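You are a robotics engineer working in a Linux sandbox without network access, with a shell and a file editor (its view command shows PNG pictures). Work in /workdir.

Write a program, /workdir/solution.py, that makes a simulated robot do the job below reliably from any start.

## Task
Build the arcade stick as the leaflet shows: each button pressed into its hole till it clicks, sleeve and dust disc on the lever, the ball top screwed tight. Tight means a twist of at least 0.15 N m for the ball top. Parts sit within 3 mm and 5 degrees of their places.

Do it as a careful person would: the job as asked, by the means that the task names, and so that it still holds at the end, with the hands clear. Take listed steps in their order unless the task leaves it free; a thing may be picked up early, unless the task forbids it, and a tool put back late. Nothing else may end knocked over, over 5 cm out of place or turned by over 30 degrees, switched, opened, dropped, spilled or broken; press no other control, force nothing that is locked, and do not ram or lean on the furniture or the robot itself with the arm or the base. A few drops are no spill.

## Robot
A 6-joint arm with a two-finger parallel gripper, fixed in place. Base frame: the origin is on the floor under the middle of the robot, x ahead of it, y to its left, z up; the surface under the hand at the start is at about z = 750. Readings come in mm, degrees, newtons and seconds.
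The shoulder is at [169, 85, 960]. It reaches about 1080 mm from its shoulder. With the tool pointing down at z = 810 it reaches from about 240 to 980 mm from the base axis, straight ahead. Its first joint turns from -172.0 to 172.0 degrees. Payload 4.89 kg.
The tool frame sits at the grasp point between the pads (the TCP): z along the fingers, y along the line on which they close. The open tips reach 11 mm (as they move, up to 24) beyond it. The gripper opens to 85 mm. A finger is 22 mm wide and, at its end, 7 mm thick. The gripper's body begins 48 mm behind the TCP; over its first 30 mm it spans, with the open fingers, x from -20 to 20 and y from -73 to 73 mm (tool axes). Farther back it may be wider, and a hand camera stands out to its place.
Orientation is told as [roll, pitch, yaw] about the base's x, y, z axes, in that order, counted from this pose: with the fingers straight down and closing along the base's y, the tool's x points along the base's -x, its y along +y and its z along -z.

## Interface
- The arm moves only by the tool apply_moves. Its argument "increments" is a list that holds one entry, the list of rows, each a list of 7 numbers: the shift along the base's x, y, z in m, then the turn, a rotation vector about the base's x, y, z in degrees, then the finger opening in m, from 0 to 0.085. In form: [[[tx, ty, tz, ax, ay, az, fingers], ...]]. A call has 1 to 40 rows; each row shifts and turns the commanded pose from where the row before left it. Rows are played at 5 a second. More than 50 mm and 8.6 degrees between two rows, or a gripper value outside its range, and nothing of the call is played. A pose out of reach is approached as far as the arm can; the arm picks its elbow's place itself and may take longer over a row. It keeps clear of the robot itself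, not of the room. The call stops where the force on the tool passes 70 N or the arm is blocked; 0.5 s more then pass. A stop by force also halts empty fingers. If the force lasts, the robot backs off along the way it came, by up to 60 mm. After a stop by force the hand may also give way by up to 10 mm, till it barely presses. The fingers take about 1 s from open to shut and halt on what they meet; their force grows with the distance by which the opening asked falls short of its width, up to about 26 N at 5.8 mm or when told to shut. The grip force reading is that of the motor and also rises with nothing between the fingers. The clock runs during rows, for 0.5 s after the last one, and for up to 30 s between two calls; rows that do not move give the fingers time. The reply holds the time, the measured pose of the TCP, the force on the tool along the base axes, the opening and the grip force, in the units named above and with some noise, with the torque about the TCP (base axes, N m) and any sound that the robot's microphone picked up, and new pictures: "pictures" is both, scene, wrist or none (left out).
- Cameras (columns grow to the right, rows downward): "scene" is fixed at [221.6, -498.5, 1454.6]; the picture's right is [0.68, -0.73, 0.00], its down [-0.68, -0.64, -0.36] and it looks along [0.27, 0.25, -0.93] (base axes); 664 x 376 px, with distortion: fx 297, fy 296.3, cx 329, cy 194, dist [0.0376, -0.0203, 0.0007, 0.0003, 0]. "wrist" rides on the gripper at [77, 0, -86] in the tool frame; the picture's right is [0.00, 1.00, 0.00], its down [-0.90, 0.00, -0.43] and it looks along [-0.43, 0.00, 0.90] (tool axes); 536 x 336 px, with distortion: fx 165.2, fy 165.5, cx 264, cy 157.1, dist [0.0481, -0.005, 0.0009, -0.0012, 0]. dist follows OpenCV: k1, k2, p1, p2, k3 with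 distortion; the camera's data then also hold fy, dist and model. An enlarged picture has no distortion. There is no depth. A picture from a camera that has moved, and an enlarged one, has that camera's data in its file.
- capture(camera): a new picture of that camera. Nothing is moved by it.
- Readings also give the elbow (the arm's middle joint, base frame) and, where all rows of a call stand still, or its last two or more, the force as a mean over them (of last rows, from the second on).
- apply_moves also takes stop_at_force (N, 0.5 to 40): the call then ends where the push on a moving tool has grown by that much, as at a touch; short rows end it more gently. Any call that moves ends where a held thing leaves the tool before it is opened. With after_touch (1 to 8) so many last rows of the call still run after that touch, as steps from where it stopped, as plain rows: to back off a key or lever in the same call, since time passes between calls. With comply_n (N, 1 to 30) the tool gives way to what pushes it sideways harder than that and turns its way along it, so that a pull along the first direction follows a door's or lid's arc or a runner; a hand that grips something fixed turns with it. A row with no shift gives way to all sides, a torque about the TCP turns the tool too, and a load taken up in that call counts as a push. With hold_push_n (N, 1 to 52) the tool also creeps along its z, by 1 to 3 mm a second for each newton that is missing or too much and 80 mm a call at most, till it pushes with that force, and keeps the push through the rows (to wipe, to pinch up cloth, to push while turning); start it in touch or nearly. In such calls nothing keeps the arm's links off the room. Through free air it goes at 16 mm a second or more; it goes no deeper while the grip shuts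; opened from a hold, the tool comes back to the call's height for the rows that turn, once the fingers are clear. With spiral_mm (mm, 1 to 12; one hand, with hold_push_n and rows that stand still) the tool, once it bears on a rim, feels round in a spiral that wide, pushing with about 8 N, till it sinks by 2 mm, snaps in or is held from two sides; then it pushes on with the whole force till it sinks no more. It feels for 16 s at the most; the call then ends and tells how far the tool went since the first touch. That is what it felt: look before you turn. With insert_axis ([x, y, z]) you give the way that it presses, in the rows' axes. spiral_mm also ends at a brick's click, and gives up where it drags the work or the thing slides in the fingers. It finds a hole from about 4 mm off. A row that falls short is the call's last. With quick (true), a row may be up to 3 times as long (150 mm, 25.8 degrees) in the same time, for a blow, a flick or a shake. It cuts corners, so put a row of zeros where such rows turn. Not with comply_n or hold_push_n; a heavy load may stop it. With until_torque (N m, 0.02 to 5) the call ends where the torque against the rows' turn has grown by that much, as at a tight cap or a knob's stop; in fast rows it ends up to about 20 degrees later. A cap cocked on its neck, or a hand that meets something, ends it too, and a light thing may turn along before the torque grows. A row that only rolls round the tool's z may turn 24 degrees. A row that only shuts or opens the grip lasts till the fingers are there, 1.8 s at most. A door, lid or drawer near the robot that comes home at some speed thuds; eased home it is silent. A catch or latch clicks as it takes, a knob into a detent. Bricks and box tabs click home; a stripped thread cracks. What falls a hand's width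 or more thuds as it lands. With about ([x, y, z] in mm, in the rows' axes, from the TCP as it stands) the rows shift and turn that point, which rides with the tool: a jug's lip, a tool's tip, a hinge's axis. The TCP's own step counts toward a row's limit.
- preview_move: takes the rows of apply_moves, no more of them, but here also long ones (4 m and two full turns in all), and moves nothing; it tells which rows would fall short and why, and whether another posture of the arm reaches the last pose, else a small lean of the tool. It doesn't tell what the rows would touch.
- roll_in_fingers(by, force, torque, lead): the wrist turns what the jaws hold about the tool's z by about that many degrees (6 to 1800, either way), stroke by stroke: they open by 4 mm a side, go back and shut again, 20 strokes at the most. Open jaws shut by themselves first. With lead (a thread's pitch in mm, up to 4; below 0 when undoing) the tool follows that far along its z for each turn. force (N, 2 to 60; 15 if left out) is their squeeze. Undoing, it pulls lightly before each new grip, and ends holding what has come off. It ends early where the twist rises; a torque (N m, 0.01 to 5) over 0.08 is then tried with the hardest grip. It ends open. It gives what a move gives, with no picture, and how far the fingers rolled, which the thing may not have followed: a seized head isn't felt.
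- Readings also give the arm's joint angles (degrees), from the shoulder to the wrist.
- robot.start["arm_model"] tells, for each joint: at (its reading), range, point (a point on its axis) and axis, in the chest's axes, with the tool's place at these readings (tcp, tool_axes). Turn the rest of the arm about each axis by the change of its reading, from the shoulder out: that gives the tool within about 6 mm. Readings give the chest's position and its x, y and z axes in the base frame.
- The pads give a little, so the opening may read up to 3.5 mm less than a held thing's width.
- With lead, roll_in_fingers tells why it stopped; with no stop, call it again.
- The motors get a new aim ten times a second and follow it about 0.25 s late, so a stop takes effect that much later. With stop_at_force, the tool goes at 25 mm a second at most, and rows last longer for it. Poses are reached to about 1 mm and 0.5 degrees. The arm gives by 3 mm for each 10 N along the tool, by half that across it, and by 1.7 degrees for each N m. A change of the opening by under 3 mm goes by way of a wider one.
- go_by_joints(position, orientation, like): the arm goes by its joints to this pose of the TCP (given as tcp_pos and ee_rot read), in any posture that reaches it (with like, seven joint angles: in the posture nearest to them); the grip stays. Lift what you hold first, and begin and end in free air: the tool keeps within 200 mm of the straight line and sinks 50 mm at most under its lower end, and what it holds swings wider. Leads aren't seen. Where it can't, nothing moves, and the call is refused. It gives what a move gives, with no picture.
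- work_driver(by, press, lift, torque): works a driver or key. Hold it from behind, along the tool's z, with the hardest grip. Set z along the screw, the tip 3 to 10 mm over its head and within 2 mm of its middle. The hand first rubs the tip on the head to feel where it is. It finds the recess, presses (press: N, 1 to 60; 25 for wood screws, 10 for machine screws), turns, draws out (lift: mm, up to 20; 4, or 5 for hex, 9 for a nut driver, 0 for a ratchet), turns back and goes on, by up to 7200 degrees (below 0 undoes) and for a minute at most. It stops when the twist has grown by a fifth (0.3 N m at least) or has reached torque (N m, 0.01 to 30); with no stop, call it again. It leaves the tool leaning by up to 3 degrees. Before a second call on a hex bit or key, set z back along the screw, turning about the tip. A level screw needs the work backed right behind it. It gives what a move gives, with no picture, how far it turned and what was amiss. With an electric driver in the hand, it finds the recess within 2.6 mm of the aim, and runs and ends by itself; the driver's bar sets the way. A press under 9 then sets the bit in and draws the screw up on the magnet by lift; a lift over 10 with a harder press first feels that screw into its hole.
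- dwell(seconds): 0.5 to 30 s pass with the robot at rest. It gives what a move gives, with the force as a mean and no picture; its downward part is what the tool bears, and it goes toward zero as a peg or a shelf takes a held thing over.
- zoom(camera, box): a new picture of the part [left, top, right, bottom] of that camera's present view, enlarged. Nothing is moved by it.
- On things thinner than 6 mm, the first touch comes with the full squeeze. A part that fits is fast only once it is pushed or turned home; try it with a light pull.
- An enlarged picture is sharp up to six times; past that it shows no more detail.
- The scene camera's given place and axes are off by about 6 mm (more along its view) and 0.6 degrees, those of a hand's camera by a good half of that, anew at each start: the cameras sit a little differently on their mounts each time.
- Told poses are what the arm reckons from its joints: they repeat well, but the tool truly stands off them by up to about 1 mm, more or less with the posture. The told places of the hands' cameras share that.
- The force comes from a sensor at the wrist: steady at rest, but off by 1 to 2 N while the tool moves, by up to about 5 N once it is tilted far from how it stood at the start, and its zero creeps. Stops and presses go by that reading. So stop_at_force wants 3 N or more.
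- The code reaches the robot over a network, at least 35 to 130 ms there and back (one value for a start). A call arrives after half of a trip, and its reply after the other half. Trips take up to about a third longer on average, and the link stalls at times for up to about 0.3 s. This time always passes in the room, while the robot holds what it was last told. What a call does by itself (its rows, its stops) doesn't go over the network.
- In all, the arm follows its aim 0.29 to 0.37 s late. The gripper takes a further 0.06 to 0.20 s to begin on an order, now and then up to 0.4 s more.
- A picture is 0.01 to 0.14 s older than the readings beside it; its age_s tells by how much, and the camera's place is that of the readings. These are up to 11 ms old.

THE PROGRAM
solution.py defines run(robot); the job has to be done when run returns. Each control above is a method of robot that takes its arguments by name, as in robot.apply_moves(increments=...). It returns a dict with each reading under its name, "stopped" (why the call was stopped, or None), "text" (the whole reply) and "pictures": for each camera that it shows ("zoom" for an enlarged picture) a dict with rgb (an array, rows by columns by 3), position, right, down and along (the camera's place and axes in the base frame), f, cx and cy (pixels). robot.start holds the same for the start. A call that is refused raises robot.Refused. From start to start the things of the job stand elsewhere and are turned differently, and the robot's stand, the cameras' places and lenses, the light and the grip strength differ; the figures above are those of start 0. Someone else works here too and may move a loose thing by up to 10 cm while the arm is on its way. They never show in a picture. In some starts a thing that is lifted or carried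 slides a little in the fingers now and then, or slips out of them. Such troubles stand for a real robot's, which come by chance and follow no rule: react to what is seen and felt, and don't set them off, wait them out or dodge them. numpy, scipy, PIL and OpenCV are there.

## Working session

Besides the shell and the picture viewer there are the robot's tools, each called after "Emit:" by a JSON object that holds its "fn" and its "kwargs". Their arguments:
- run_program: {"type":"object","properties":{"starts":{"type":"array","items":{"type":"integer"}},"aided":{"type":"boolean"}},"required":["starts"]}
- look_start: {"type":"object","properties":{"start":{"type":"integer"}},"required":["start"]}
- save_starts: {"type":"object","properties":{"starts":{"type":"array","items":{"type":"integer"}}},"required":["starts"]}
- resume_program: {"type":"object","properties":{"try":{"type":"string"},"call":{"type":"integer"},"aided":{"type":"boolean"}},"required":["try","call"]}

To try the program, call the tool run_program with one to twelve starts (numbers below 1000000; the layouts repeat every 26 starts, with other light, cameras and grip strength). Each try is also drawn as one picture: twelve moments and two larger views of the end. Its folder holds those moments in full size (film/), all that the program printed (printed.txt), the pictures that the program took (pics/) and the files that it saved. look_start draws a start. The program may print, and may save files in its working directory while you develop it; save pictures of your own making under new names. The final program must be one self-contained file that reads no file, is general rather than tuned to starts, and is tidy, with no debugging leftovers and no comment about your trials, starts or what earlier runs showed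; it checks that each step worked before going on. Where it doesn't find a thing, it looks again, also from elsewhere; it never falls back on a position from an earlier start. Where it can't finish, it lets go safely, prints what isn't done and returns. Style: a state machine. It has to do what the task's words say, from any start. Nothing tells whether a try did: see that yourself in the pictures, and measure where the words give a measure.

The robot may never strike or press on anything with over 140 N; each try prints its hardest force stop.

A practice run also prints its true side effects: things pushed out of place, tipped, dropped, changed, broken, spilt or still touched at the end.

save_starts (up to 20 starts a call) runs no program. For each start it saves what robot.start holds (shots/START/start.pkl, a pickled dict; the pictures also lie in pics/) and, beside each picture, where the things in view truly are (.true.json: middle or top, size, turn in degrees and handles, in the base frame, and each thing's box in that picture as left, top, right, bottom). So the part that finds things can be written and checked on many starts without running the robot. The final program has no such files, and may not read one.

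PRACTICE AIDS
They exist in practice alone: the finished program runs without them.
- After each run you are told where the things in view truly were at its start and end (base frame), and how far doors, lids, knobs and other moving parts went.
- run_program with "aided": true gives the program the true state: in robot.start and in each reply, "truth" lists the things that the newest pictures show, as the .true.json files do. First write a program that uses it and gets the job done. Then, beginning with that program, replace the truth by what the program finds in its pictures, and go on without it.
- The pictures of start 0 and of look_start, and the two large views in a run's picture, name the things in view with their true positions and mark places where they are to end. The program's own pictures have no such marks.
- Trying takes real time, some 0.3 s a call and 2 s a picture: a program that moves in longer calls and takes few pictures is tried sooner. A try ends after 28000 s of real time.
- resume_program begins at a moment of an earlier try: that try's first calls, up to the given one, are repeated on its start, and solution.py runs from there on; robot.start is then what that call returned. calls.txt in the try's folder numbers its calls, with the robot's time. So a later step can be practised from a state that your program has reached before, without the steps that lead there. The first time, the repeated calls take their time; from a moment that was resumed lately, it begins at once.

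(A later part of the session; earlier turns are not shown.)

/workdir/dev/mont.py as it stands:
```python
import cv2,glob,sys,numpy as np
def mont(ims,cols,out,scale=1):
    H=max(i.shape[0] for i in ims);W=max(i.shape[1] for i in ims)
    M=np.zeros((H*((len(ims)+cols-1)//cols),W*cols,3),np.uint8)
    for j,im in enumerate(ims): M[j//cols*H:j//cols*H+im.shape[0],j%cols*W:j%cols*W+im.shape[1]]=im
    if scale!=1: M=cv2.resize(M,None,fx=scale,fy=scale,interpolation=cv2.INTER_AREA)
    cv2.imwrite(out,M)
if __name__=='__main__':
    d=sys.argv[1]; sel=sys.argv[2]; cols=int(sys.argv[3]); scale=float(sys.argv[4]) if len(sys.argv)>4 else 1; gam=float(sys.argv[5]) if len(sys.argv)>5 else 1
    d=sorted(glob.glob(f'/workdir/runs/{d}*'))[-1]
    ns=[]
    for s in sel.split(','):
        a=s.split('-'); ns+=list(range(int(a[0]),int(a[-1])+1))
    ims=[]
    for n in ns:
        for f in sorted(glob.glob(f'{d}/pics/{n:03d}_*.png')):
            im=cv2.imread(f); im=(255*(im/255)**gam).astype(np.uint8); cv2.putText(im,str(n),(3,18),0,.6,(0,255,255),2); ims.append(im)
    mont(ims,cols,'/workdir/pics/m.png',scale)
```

View /workdir/pics/m.png

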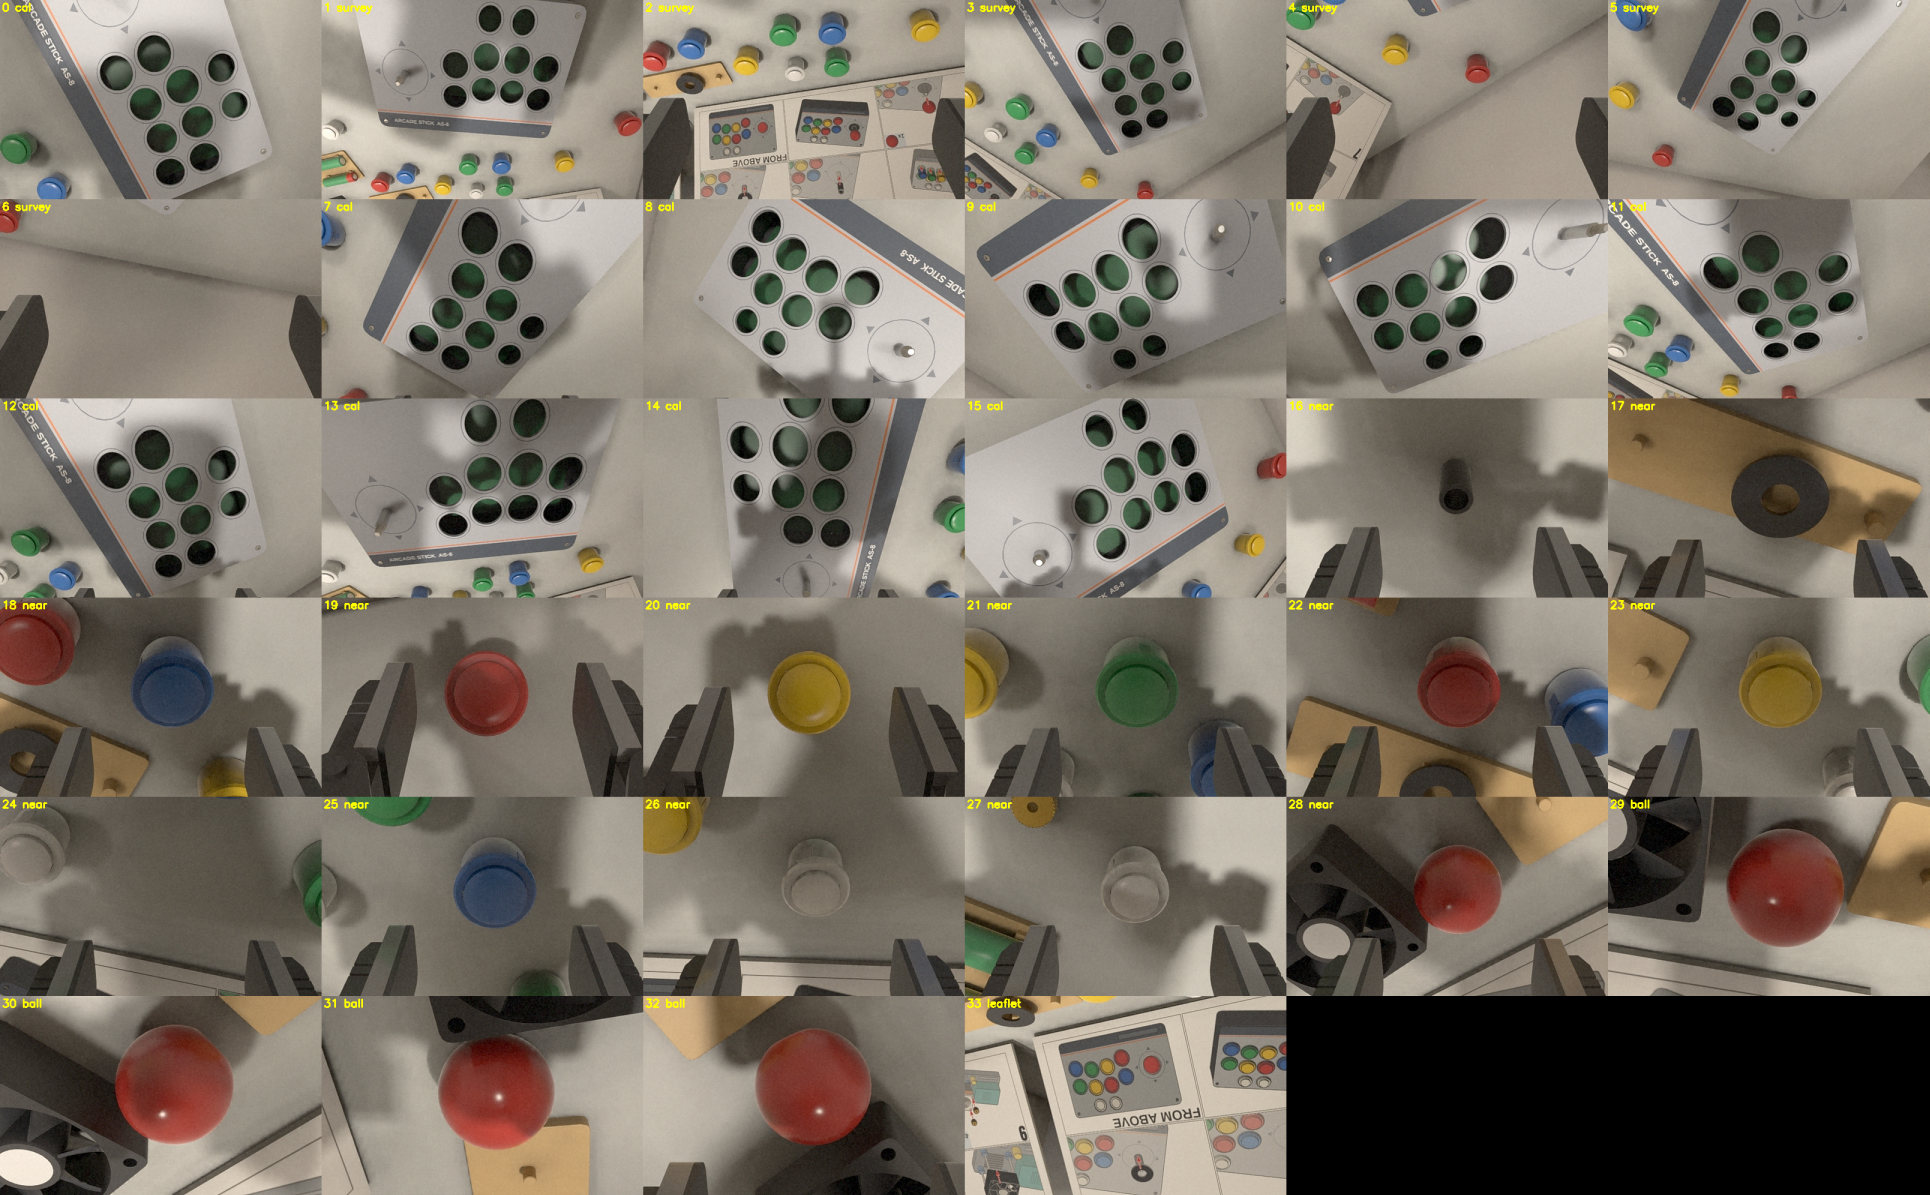

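Emit:
{"fn": "run_program", "kwargs": {"starts": [1,14,19,20,3,5,9,23,2,11], "aided": true}}

```text
start 1: the program ran to its end; ended at 152 s after 103 calls; force stops 0; side effects: none; picture: runs/009_start1/film.png
truly, at the start (base frame, mm): arcade stick case middle [335.0, -473.0, 792.0], turned -87.0 degrees; lever sleeve middle [343.0, -726.0, 762.0], turned -114.0 degrees; dust disc middle [261.0, -772.0, 764.0], turned 180.0 degrees; blue arcade button middle [315.0, -650.0, 766.0], turned -174.0 degrees; red arcade button middle [675.0, -722.0, 766.0], turned -60.0 degrees; yellow arcade button middle [546.0, -774.0, 766.0], turned 13.0 degrees; green arcade button middle [483.0, -687.0, 766.0], turned 131.0 degrees; red arcade button middle [274.0, -706.0, 766.0], turned 13.0 degrees; yellow arcade button middle [397.0, -655.0, 766.0], turned 2.0 degrees; green arcade button middle [441.0, -775.0, 766.0], turned 22.0 degrees; blue arcade button middle [606.0, -663.0, 766.0], turned 71.0 degrees; small white button middle [474.0, -499.0, 764.0], turned -76.0 degrees; small white button middle [399.0, -718.0, 764.0], turned 52.0 degrees; ball top middle [151.0, -755.0, 766.0], turned 47.0 degrees; cell cover middle [-155.0, -675.0, 762.0], turned 180.0 degrees; fume fan leaflet middle [0.0, -929.0, 883.0], turned 180.0 degrees
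truly, at the end (base frame, mm): arcade stick case middle [313.0, -391.0, 792.0], turned -86.0 degrees; lever sleeve middle [343.0, -726.0, 762.0], turned -114.0 degrees; dust disc middle [261.0, -772.0, 764.0], turned 180.0 degrees; blue arcade button middle [315.0, -650.0, 766.0], turned -174.0 degrees; red arcade button middle [675.0, -722.0, 766.0], turned -60.0 degrees; yellow arcade button middle [546.0, -774.0, 766.0], turned 13.0 degrees; green arcade button middle [483.0, -687.0, 766.0], turned 131.0 degrees; red arcade button middle [274.0, -706.0, 766.0], turned 13.0 degrees; yellow arcade button middle [397.0, -655.0, 766.0], turned 2.0 degrees; green arcade button middle [441.0, -775.0, 766.0], turned 22.0 degrees; blue arcade button middle [606.0, -663.0, 766.0], turned 71.0 degrees; small white button middle [474.0, -499.0, 764.0], turned -76.0 degrees; small white button middle [399.0, -718.0, 764.0], turned 52.0 degrees; ball top middle [151.0, -755.0, 766.0], turned 47.0 degrees; thumb nut middle [179.0, -525.0, 756.0], turned 180.0 degrees; thumb nut middle [179.0, -575.0, 756.0], turned 180.0 degrees

start 14: the program ran to its end; ended at 160 s after 103 calls; force stops 0; side effects: none; picture: runs/009_start14/film.png
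truly, at the start (base frame, mm): arcade stick case middle [588.0, 107.0, 792.0], turned -86.0 degrees; lever sleeve middle [785.0, 221.0, 762.0], turned 159.0 degrees; dust disc middle [823.0, 12.0, 764.0], turned -88.0 degrees; blue arcade button middle [736.0, 57.0, 766.0], turned -90.0 degrees; red arcade button middle [752.0, 293.0, 766.0], turned -28.0 degrees; yellow arcade button middle [815.0, 175.0, 766.0], turned -171.0 degrees; green arcade button middle [833.0, 370.0, 766.0], turned 147.0 degrees; red arcade button middle [751.0, 1.0, 766.0], turned 118.0 degrees; yellow arcade button middle [710.0, 213.0, 766.0], turned 84.0 degrees; green arcade button middle [650.0, 333.0, 766.0], turned 88.0 degrees; blue arcade button middle [842.0, 241.0, 766.0], turned 127.0 degrees; small white button middle [663.0, 270.0, 764.0], turned -79.0 degrees; small white button middle [742.0, 106.0, 764.0], turned -111.0 degrees; ball top middle [853.0, -98.0, 766.0], turned -26.0 degrees; fume fan base middle [602.0, -250.0, 787.0], turned -90.0 degrees; thumb nut middle [575.0, -121.0, 756.0], turned -90.0 degrees
truly, at the end (base frame, mm): arcade stick case middle [588.0, 107.0, 792.0], turned -86.0 degrees; lever sleeve middle [785.0, 221.0, 762.0], turned 159.0 degrees; dust disc middle [823.0, 12.0, 764.0], turned -88.0 degrees; blue arcade button middle [736.0, 57.0, 766.0], turned -90.0 degrees; red arcade button middle [752.0, 293.0, 766.0], turned -28.0 degrees; yellow arcade button middle [815.0, 175.0, 766.0], turned -171.0 degrees; green arcade button middle [833.0, 370.0, 766.0], turned 147.0 degrees; red arcade button middle [751.0, 1.0, 766.0], turned 118.0 degrees; yellow arcade button middle [710.0, 213.0, 766.0], turned 84.0 degrees; green arcade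 button middle [650.0, 333.0, 766.0], turned 88.0 degrees; blue arcade button middle [842.0, 241.0, 766.0], turned 127.0 degrees; small white button middle [663.0, 270.0, 764.0], turned -79.0 degrees; small white button middle [742.0, 106.0, 764.0], turned -111.0 degrees; ball top middle [853.0, -98.0, 766.0], turned -26.0 degrees; thumb nut middle [575.0, -71.0, 756.0], turned -90.0 degrees; thumb nut middle [625.0, -71.0, 756.0], turned -90.0 degrees

start 19: the program ran to its end; ended at 152 s after 103 calls; force stops 0; side effects: none; picture: runs/009_start19/film.png
truly, at the start (base frame, mm): arcade stick case middle [422.0, 293.0, 792.0], turned 22.0 degrees; lever sleeve middle [725.0, 337.0, 762.0], turned 112.0 degrees; dust disc middle [722.0, 211.0, 764.0], turned -90.0 degrees; blue arcade button middle [658.0, 259.0, 766.0], turned -80.0 degrees; red arcade button middle [632.0, 386.0, 766.0], turned 40.0 degrees; yellow arcade button middle [613.0, 577.0, 766.0], turned 179.0 degrees; green arcade button middle [729.0, 523.0, 766.0], turned 121.0 degrees; red arcade button middle [643.0, 199.0, 766.0], turned 35.0 degrees; yellow arcade button middle [608.0, 312.0, 766.0], turned 96.0 degrees; green arcade button middle [619.0, 449.0, 766.0], turned 166.0 degrees; blue arcade button middle [676.0, 645.0, 766.0], turned 6.0 degrees; small white button middle [692.0, 443.0, 764.0], turned -84.0 degrees; small white button middle [678.0, 307.0, 764.0], turned -85.0 degrees; ball top middle [708.0, 100.0, 766.0], turned 86.0 degrees; thumb nut middle [525.0, 129.0, 756.0], turned -90.0 degrees; thumb nut middle [475.0, 129.0, 756.0], turned -90.0 degrees
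truly, at the end (base frame, mm): arcade stick case middle [422.0, 293.0, 792.0], turned 22.0 degrees; lever sleeve middle [725.0, 337.0, 762.0], turned 112.0 degrees; dust disc middle [722.0, 211.0, 764.0], turned -90.0 degrees; blue arcade button middle [658.0, 259.0, 766.0], turned -80.0 degrees; red arcade button middle [632.0, 386.0, 766.0], turned 40.0 degrees; yellow arcade button middle [613.0, 577.0, 766.0], turned 179.0 degrees; green arcade button middle [729.0, 523.0, 766.0], turned 121.0 degrees; red arcade button middle [643.0, 199.0, 766.0], turned 35.0 degrees; yellow arcade button middle [608.0, 312.0, 766.0], turned 96.0 degrees; green arcade button middle [619.0, 449.0, 766.0], turned 166.0 degrees; blue arcade button middle [676.0, 645.0, 766.0], turned 6.0 degrees; small white button middle [692.0, 443.0, 764.0], turned -84.0 degrees; small white button middle [678.0, 307.0, 764.0], turned -85.0 degrees; ball top middle [708.0, 100.0, 766.0], turned 86.0 degrees; thumb nut middle [475.0, 129.0, 756.0], turned -90.0 degrees; thumb nut middle [525.0, 129.0, 756.0], turned -90.0 degrees

start 20: the program ran to its end; ended at 145 s after 99 calls; force stops 0; side effects: none; picture: runs/009_start20/film.png
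truly, at the start (base frame, mm): arcade stick case middle [533.0, -346.0, 792.0], turned 52.0 degrees; lever sleeve middle [611.0, -463.0, 762.0], turned -176.0 degrees; dust disc middle [672.0, -583.0, 764.0], turned -134.0 degrees; blue arcade button middle [642.0, -431.0, 766.0], turned -126.0 degrees; red arcade button middle [799.0, -298.0, 766.0], turned 125.0 degrees; yellow arcade button middle [848.0, -243.0, 766.0], turned 38.0 degrees; green arcade button middle [682.0, -475.0, 766.0], turned -129.0 degrees; red arcade button middle [610.0, -532.0, 766.0], turned 14.0 degrees; yellow arcade button middle [625.0, -188.0, 766.0], turned -30.0 degrees; green arcade button middle [834.0, -338.0, 766.0], turned 129.0 degrees; blue arcade button middle [739.0, -393.0, 766.0], turned 130.0 degrees; small white button middle [881.0, -314.0, 764.0], turned 31.0 degrees; small white button middle [770.0, -482.0, 764.0], turned 104.0 degrees; ball top middle [590.0, -657.0, 766.0], turned 149.0 degrees
truly, at the end (base frame, mm): arcade stick case middle [533.0, -346.0, 792.0], turned 52.0 degrees; lever sleeve middle [611.0, -463.0, 762.0], turned -176.0 degrees; dust disc middle [672.0, -583.0, 764.0], turned -134.0 degrees; blue arcade button middle [642.0, -431.0, 766.0], turned -126.0 degrees; red arcade button middle [799.0, -298.0, 766.0], turned 125.0 degrees; yellow arcade button middle [848.0, -243.0, 766.0], turned 38.0 degrees; green arcade button middle [682.0, -475.0, 766.0], turned -129.0 degrees; red arcade button middle [610.0, -532.0, 766.0], turned 14.0 degrees; yellow arcade button middle [625.0, -188.0, 766.0], turned -30.0 degrees; green arcade button middle [834.0, -338.0, 766.0], turned 129.0 degrees; blue arcade button middle [739.0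, -393.0, 766.0], turned 130.0 degrees; small white button middle [881.0, -314.0, 764.0], turned 31.0 degrees; small white button middle [770.0, -482.0, 764.0], turned 104.0 degrees; ball top middle [590.0, -657.0, 766.0], turned 149.0 degrees; thumb nut middle [427.0, -457.0, 756.0], turned -135.0 degrees; thumb nut middle [462.0, -492.0, 756.0], turned -135.0 degrees
none {'name': 'lever sleeve', 'centre': [611.0, -463.0, 762.0], 'size': [14.0, 14.0, 25.0], 'yaw': -176.0, 'tilt': 0, 'foot_top_z': [750.0, 775.0]}

start 3: the program ran to its end; ended at 164 s after 103 calls; force stops 0; side effects: none; picture: runs/009_start3/film.png
truly, at the start (base frame, mm): arcade stick case middle [502.0, 512.0, 792.0], turned -94.0 degrees; lever sleeve middle [456.0, 729.0, 762.0], turned -119.0 degrees; dust disc middle [722.0, 436.0, 764.0], turned -92.0 degrees; blue arcade button middle [659.0, 453.0, 766.0], turned -90.0 degrees; red arcade button middle [734.0, 622.0, 766.0], turned -77.0 degrees; yellow arcade button middle [692.0, 703.0, 766.0], turned 27.0 degrees; green arcade button middle [661.0, 568.0, 766.0], turned 124.0 degrees; red arcade button middle [659.0, 395.0, 766.0], turned 58.0 degrees; yellow arcade button middle [629.0, 506.0, 766.0], turned 99.0 degrees; green arcade button middle [592.0, 690.0, 766.0], turned -11.0 degrees; blue arcade button middle [748.0, 760.0, 766.0], turned -81.0 degrees; small white button middle [507.0, 787.0, 764.0], turned 63.0 degrees; small white button middle [629.0, 633.0, 764.0], turned -65.0 degrees; ball top middle [735.0, 375.0, 772.0], turned -65.0 degrees; thumb nut middle [475.0, 329.0, 756.0], turned -90.0 degrees; thumb nut middle [475.0, 279.0, 756.0], turned -90.0 degrees
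truly, at the end (base frame, mm): arcade stick case middle [502.0, 512.0, 792.0], turned -94.0 degrees; lever sleeve middle [456.0, 729.0, 762.0], turned -119.0 degrees; dust disc middle [722.0, 436.0, 764.0], turned -92.0 degrees; blue arcade button middle [659.0, 453.0, 766.0], turned -90.0 degrees; red arcade button middle [734.0, 622.0, 766.0], turned -77.0 degrees; yellow arcade button middle [692.0, 703.0, 766.0], turned 27.0 degrees; green arcade button middle [661.0, 568.0, 766.0], turned 124.0 degrees; red arcade button middle [659.0, 395.0, 766.0], turned 58.0 degrees; yellow arcade button middle [629.0, 506.0, 766.0], turned 99.0 degrees; green arcade button middle [592.0, 690.0, 766.0], turned -11.0 degrees; blue arcade button middle [748.0, 760.0, 766.0], turned -81.0 degrees; small white button middle [507.0, 787.0, 764.0], turned 63.0 degrees; small white button middle [629.0, 633.0, 764.0], turned -65.0 degrees; ball top middle [735.0, 375.0, 772.0], turned -65.0 degrees; thumb nut middle [525.0, 329.0, 756.0], turned -90.0 degrees; thumb nut middle [475.0, 329.0, 756.0], turned -90.0 degrees

start 5: the program ran to its end; ended at 165 s after 103 calls; force stops 0; side effects: none; picture: runs/009_start5/film.png
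truly, at the start (base frame, mm): arcade stick case middle [534.0, 320.0, 792.0], turned -169.0 degrees; lever sleeve middle [603.0, 508.0, 762.0], turned -164.0 degrees; dust disc middle [832.0, 263.0, 764.0], turned -83.0 degrees; blue arcade button middle [760.0, 318.0, 766.0], turned -95.0 degrees; red arcade button middle [849.0, 621.0, 766.0], turned -1.0 degrees; yellow arcade button middle [824.0, 566.0, 766.0], turned 3.0 degrees; green arcade button middle [768.0, 661.0, 766.0], turned 16.0 degrees; red arcade button middle [763.0, 253.0, 766.0], turned 41.0 degrees; yellow arcade button middle [742.0, 393.0, 766.0], turned -15.0 degrees; green arcade button middle [721.0, 455.0, 766.0], turned -85.0 degrees; blue arcade button middle [803.0, 497.0, 766.0], turned -179.0 degrees; small white button middle [798.0, 373.0, 764.0], turned -91.0 degrees; small white button middle [646.0, 494.0, 764.0], turned -27.0 degrees; ball top middle [839.0, 206.0, 772.0], turned -83.0 degrees; thumb nut middle [575.0, 179.0, 756.0], turned -90.0 degrees; thumb nut middle [575.0, 129.0, 756.0], turned -90.0 degrees
truly, at the end (base frame, mm): arcade stick case middle [534.0, 320.0, 792.0], turned -169.0 degrees; lever sleeve middle [603.0, 508.0, 762.0], turned -164.0 degrees; dust disc middle [832.0, 263.0, 764.0], turned -83.0 degrees; blue arcade button middle [760.0, 318.0, 766.0], turned -95.0 degrees; red arcade button middle [849.0, 621.0, 766.0], turned -1.0 degrees; yellow arcade button middle [824.0, 566.0, 766.0], turned 3.0 degrees; green arcade button middle [768.0, 661.0, 766.0], turned 16.0 degrees; red arcade button middle [763.0, 253.0, 766.0], turned 41.0 degrees; yellow arcade button middle [742.0, 393.0, 766.0], turned -15.0 degrees; green arcade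 button middle [721.0, 455.0, 766.0], turned -85.0 degrees; blue arcade button middle [803.0, 497.0, 766.0], turned -179.0 degrees; small white button middle [798.0, 373.0, 764.0], turned -91.0 degrees; small white button middle [646.0, 494.0, 764.0], turned -27.0 degrees; ball top middle [839.0, 206.0, 772.0], turned -83.0 degrees; thumb nut middle [575.0, 179.0, 756.0], turned -90.0 degrees; thumb nut middle [625.0, 179.0, 756.0], turned -90.0 degrees

start 9: the program ran to its end; ended at 153 s after 103 calls; force stops 0; side effects: none; picture: runs/009_start9/film.png
truly, at the start (base frame, mm): arcade stick case middle [215.0, -544.0, 792.0], turned 90.0 degrees; lever sleeve middle [594.0, -692.0, 762.0], turned 39.0 degrees; dust disc middle [165.0, -785.0, 764.0], turned -179.0 degrees; blue arcade button middle [337.0, -574.0, 766.0], turned -119.0 degrees; red arcade button middle [343.0, -450.0, 766.0], turned -2.0 degrees; yellow arcade button middle [494.0, -654.0, 766.0], turned -123.0 degrees; green arcade button middle [299.0, -708.0, 766.0], turned -75.0 degrees; red arcade button middle [184.0, -717.0, 766.0], turned -41.0 degrees; yellow arcade button middle [392.0, -621.0, 766.0], turned -82.0 degrees; green arcade button middle [383.0, -791.0, 766.0], turned -68.0 degrees; blue arcade button middle [416.0, -700.0, 766.0], turned 89.0 degrees; small white button middle [311.0, -787.0, 764.0], turned 90.0 degrees; small white button middle [438.0, -785.0, 764.0], turned 16.0 degrees; ball top middle [258.0, -772.0, 767.0], turned 20.0 degrees; thumb nut middle [79.0, -525.0, 756.0], turned 180.0 degrees; thumb nut middle [79.0, -575.0, 756.0], turned 180.0 degrees
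truly, at the end (base frame, mm): arcade stick case middle [215.0, -544.0, 792.0], turned 90.0 degrees; lever sleeve middle [594.0, -692.0, 762.0], turned 39.0 degrees; dust disc middle [165.0, -785.0, 764.0], turned -179.0 degrees; blue arcade button middle [337.0, -574.0, 766.0], turned -119.0 degrees; red arcade button middle [343.0, -450.0, 766.0], turned -2.0 degrees; yellow arcade button middle [494.0, -654.0, 766.0], turned -123.0 degrees; green arcade button middle [299.0, -708.0, 766.0], turned -75.0 degrees; red arcade button middle [184.0, -717.0, 766.0], turned -41.0 degrees; yellow arcade button middle [392.0, -621.0, 766.0], turned -82.0 degrees; green arcade button middle [383.0, -791.0, 766.0], turned -68.0 degrees; blue arcade button middle [416.0, -700.0, 766.0], turned 89.0 degrees; small white button middle [311.0, -787.0, 764.0], turned 90.0 degrees; small white button middle [438.0, -785.0, 764.0], turned 16.0 degrees; ball top middle [258.0, -772.0, 767.0], turned 20.0 degrees; thumb nut middle [79.0, -525.0, 756.0], turned 180.0 degrees; thumb nut middle [79.0, -575.0, 756.0], turned 180.0 degrees

start 23: the program ran to its end; ended at 168 s after 103 calls; force stops 0; side effects: none; picture: runs/009_start23/film.png
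truly, at the start (base frame, mm): arcade stick case middle [526.0, 464.0, 792.0], turned -85.0 degrees; lever sleeve middle [735.0, 419.0, 767.0], turned -97.0 degrees; dust disc middle [730.0, 376.0, 764.0], turned -97.0 degrees; blue arcade button middle [650.0, 411.0, 766.0], turned -91.0 degrees; red arcade button middle [523.0, 666.0, 766.0], turned 130.0 degrees; yellow arcade button middle [738.0, 644.0, 766.0], turned 91.0 degrees; green arcade button middle [584.0, 637.0, 766.0], turned -102.0 degrees; red arcade button middle [659.0, 357.0, 766.0], turned 54.0 degrees; yellow arcade button middle [692.0, 497.0, 766.0], turned 102.0 degrees; green arcade button middle [748.0, 470.0, 766.0], turned 12.0 degrees; blue arcade button middle [583.0, 716.0, 766.0], turned -69.0 degrees; small white button middle [713.0, 738.0, 764.0], turned -62.0 degrees; small white button middle [652.0, 667.0, 764.0], turned -17.0 degrees; ball top middle [723.0, 320.0, 772.0], turned -97.0 degrees
truly, at the end (base frame, mm): arcade stick case middle [526.0, 464.0, 792.0], turned -85.0 degrees; lever sleeve middle [735.0, 419.0, 767.0], turned -97.0 degrees; dust disc middle [730.0, 376.0, 764.0], turned -97.0 degrees; blue arcade button middle [650.0, 411.0, 766.0], turned -91.0 degrees; red arcade button middle [523.0, 666.0, 766.0], turned 130.0 degrees; yellow arcade button middle [738.0, 644.0, 766.0], turned 91.0 degrees; green arcade button middle [584.0, 637.0, 766.0], turned -102.0 degrees; red arcade button middle [659.0, 357.0, 766.0], turned 54.0 degrees; yellow arcade button middle [692.0, 497.0, 766.0], turned 102.0 degrees; green arcade button middle [748.0, 470.0, 766.0], turned 12.0 degrees; blue arcade button middle [583.0, 716.0, 766.0], turned -69.0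 degrees; small white button middle [713.0, 738.0, 764.0], turned -62.0 degrees; small white button middle [652.0, 667.0, 764.0], turned -17.0 degrees; ball top middle [723.0, 320.0, 772.0], turned -97.0 degrees; thumb nut middle [525.0, 279.0, 756.0], turned -90.0 degrees; round cell middle [596.0, 271.0, 764.0], turned -90.0 degrees

start 2: the program ran to its end; ended at 154 s after 99 calls; force stops 0; side effects: none; picture: runs/009_start2/film.png
truly, at the start (base frame, mm): arcade stick case middle [341.0, 454.0, 792.0], turned 136.0 degrees; lever sleeve middle [730.0, 548.0, 762.0], turned -75.0 degrees; dust disc middle [645.0, 601.0, 764.0], turned -51.0 degrees; blue arcade button middle [486.0, 505.0, 766.0], turned -57.0 degrees; red arcade button middle [506.0, 758.0, 766.0], turned 123.0 degrees; green arcade button middle [414.0, 776.0, 766.0], turned -41.0 degrees; red arcade button middle [536.0, 449.0, 766.0], turned 146.0 degrees; yellow arcade button middle [275.0, 678.0, 766.0], turned -129.0 degrees; green arcade button middle [551.0, 700.0, 766.0], turned -109.0 degrees; blue arcade button middle [404.0, 583.0, 766.0], turned 12.0 degrees; small white button middle [365.0, 670.0, 764.0], turned -4.0 degrees; small white button middle [335.0, 731.0, 764.0], turned 40.0 degrees; ball top middle [520.0, 602.0, 767.0], turned -138.0 degrees; fume fan base middle [673.0, 249.0, 787.0], turned -45.0 degrees; thumb nut middle [563.0, 321.0, 756.0], turned -45.0 degrees; thumb nut middle [598.0, 356.0, 756.0], turned -45.0 degrees
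truly, at the end (base frame, mm): arcade stick case middle [341.0, 454.0, 792.0], turned 136.0 degrees; lever sleeve middle [730.0, 548.0, 762.0], turned -75.0 degrees; dust disc middle [645.0, 601.0, 764.0], turned -51.0 degrees; blue arcade button middle [486.0, 505.0, 766.0], turned -57.0 degrees; red arcade button middle [433.0, 730.0, 766.0], turned 122.0 degrees; yellow arcade button middle [271.0, 754.0, 766.0], turned -17.0 degrees; green arcade button middle [414.0, 776.0, 766.0], turned -41.0 degrees; red arcade button middle [536.0, 449.0, 766.0], turned 146.0 degrees; yellow arcade button middle [275.0, 678.0, 766.0], turned -129.0 degrees; green arcade button middle [551.0, 700.0, 766.0], turned -109.0 degrees; blue arcade button middle [404.0, 583.0, 766.0], turned 12.0 degrees; small white button middle [365.0, 670.0, 764.0], turned -4.0 degrees; small white button middle [335.0, 731.0, 764.0], turned 40.0 degrees; ball top middle [520.0, 602.0, 767.0], turned -138.0 degrees; thumb nut middle [528.0, 356.0, 756.0], turned -45.0 degrees; thumb nut middle [563.0, 392.0, 756.0], turned -45.0 degrees

start 11: the program ran to its end; ended at 150 s after 95 calls; force stops 0; side effects: none; picture: runs/009_start11/film.png
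truly, at the start (base frame, mm): arcade stick case middle [380.0, 552.0, 792.0], turned 86.0 degrees; lever sleeve middle [549.0, 416.0, 762.0], turned -19.0 degrees; dust disc middle [729.0, 373.0, 764.0], turned -96.0 degrees; blue arcade button middle [554.0, 555.0, 766.0], turned 78.0 degrees; red arcade button middle [616.0, 436.0, 766.0], turned 64.0 degrees; yellow arcade button middle [611.0, 659.0, 766.0], turned 166.0 degrees; green arcade button middle [696.0, 492.0, 766.0], turned 8.0 degrees; red arcade button middle [581.0, 348.0, 766.0], turned 54.0 degrees; yellow arcade button middle [725.0, 746.0, 766.0], turned 155.0 degrees; green arcade button middle [451.0, 366.0, 766.0], turned 70.0 degrees; blue arcade button middle [659.0, 599.0, 766.0], turned 158.0 degrees; small white button middle [534.0, 624.0, 764.0], turned -70.0 degrees; small white button middle [510.0, 477.0, 764.0], turned 157.0 degrees; ball top middle [723.0, 317.0, 772.0], turned -96.0 degrees; speed knob middle [615.0, 23.0, 757.0], turned -90.0 degrees; carbon filter middle [615.0, 83.0, 755.0], turned -82.0 degrees
truly, at the end (base frame, mm): arcade stick case middle [380.0, 552.0, 792.0], turned 86.0 degrees; lever sleeve middle [549.0, 416.0, 762.0], turned -19.0 degrees; dust disc middle [729.0, 373.0, 764.0], turned -96.0 degrees; blue arcade button middle [554.0, 555.0, 766.0], turned 78.0 degrees; red arcade button middle [616.0, 436.0, 766.0], turned 64.0 degrees; yellow arcade button middle [611.0, 659.0, 766.0], turned 166.0 degrees; green arcade button middle [696.0, 492.0, 766.0], turned 8.0 degrees; red arcade button middle [581.0, 348.0, 766.0], turned 54.0 degrees; yellow arcade button middle [725.0, 746.0, 766.0], turned 155.0 degrees; green arcade button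 middle [451.0, 366.0, 766.0], turned 70.0 degrees; blue arcade button middle [659.0, 599.0, 766.0], turned 158.0 degrees; small white button middle [534.0, 624.0, 764.0], turned -70.0 degrees; small white button middle [510.0, 477.0, 764.0], turned 157.0 degrees; ball top middle [723.0, 317.0, 772.0], turned -96.0 degrees; thumb nut middle [475.0, 279.0, 756.0], turned -90.0 degrees; thumb nut middle [525.0, 279.0, 756.0], turned -90.0 degrees
none {'name': 'small white button', 'centre': [534.0, 624.0, 764.0], 'size': [27.0, 27.0, 28.0], 'yaw': -70.0, 'tilt': 0, 'foot_top_z': [750.0, 778.0]}
none {'name': 'small white button', 'centre': [510.0, 477.0, 764.0], 'size': [27.0, 27.0, 28.0], 'yaw': 157.0, 'tilt': 0, 'foot_top_z': [750.0, 778.0]}
```

```bash
cd /workdir; python3 - <<'EOF'
import sys,glob,pickle,cv2,numpy as np
sys.path.insert(0,'/workdir/dev')
from mont import mont
ims=[]
for d in sorted(glob.glob('runs/0*/log.pkl'))[4:]:
    L=pickle.load(open(d,'rb')); n=d.split('start')[1].split('/')[0]
    print(d,open(d.replace('log.pkl','printed.txt')).read()[:300])
    sel=[l for l in L if l['tag']=='leaflet']
    if n in('1','14','19','20'): sel=[l for l in L if l['tag']=='ball' or l.get('name')=='ball top']+sel
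    for l in sel:
        im=(255*(l['pic']['rgb'][...,::-1]/255)**.7).astype(np.uint8).copy(); cv2.putText(im,n,(3,25),0,.9,(0,255,255),2); ims.append(im)
mont(ims,6,'pics/m.png',.6)
EOF
```

```text
runs/009_start1/log.pkl 
runs/009_start11/log.pkl none {'name': 'small white button', 'centre': [534.0, 624.0, 764.0], 'size': [27.0, 27.0, 28.0], 'yaw': -70.0, 'tilt': 0, 'foot_top_z': [750.0, 778.0]}
none {'name': 'small white button', 'centre': [510.0, 477.0, 764.0], 'size': [27.0, 27.0, 28.0], 'yaw': 157.0, 'tilt': 0, 'foot_top_z': [750.0, 778.
runs/009_start14/log.pkl 
runs/009_start19/log.pkl 
runs/009_start2/log.pkl 
runs/009_start20/log.pkl none {'name': 'lever sleeve', 'centre': [611.0, -463.0, 762.0], 'size': [14.0, 14.0, 25.0], 'yaw': -176.0, 'tilt': 0, 'foot_top_z': [750.0, 775.0]}

runs/009_start23/log.pkl 
runs/009_start3/log.pkl 
runs/009_start5/log.pkl 
runs/009_start9/log.pkl 
```

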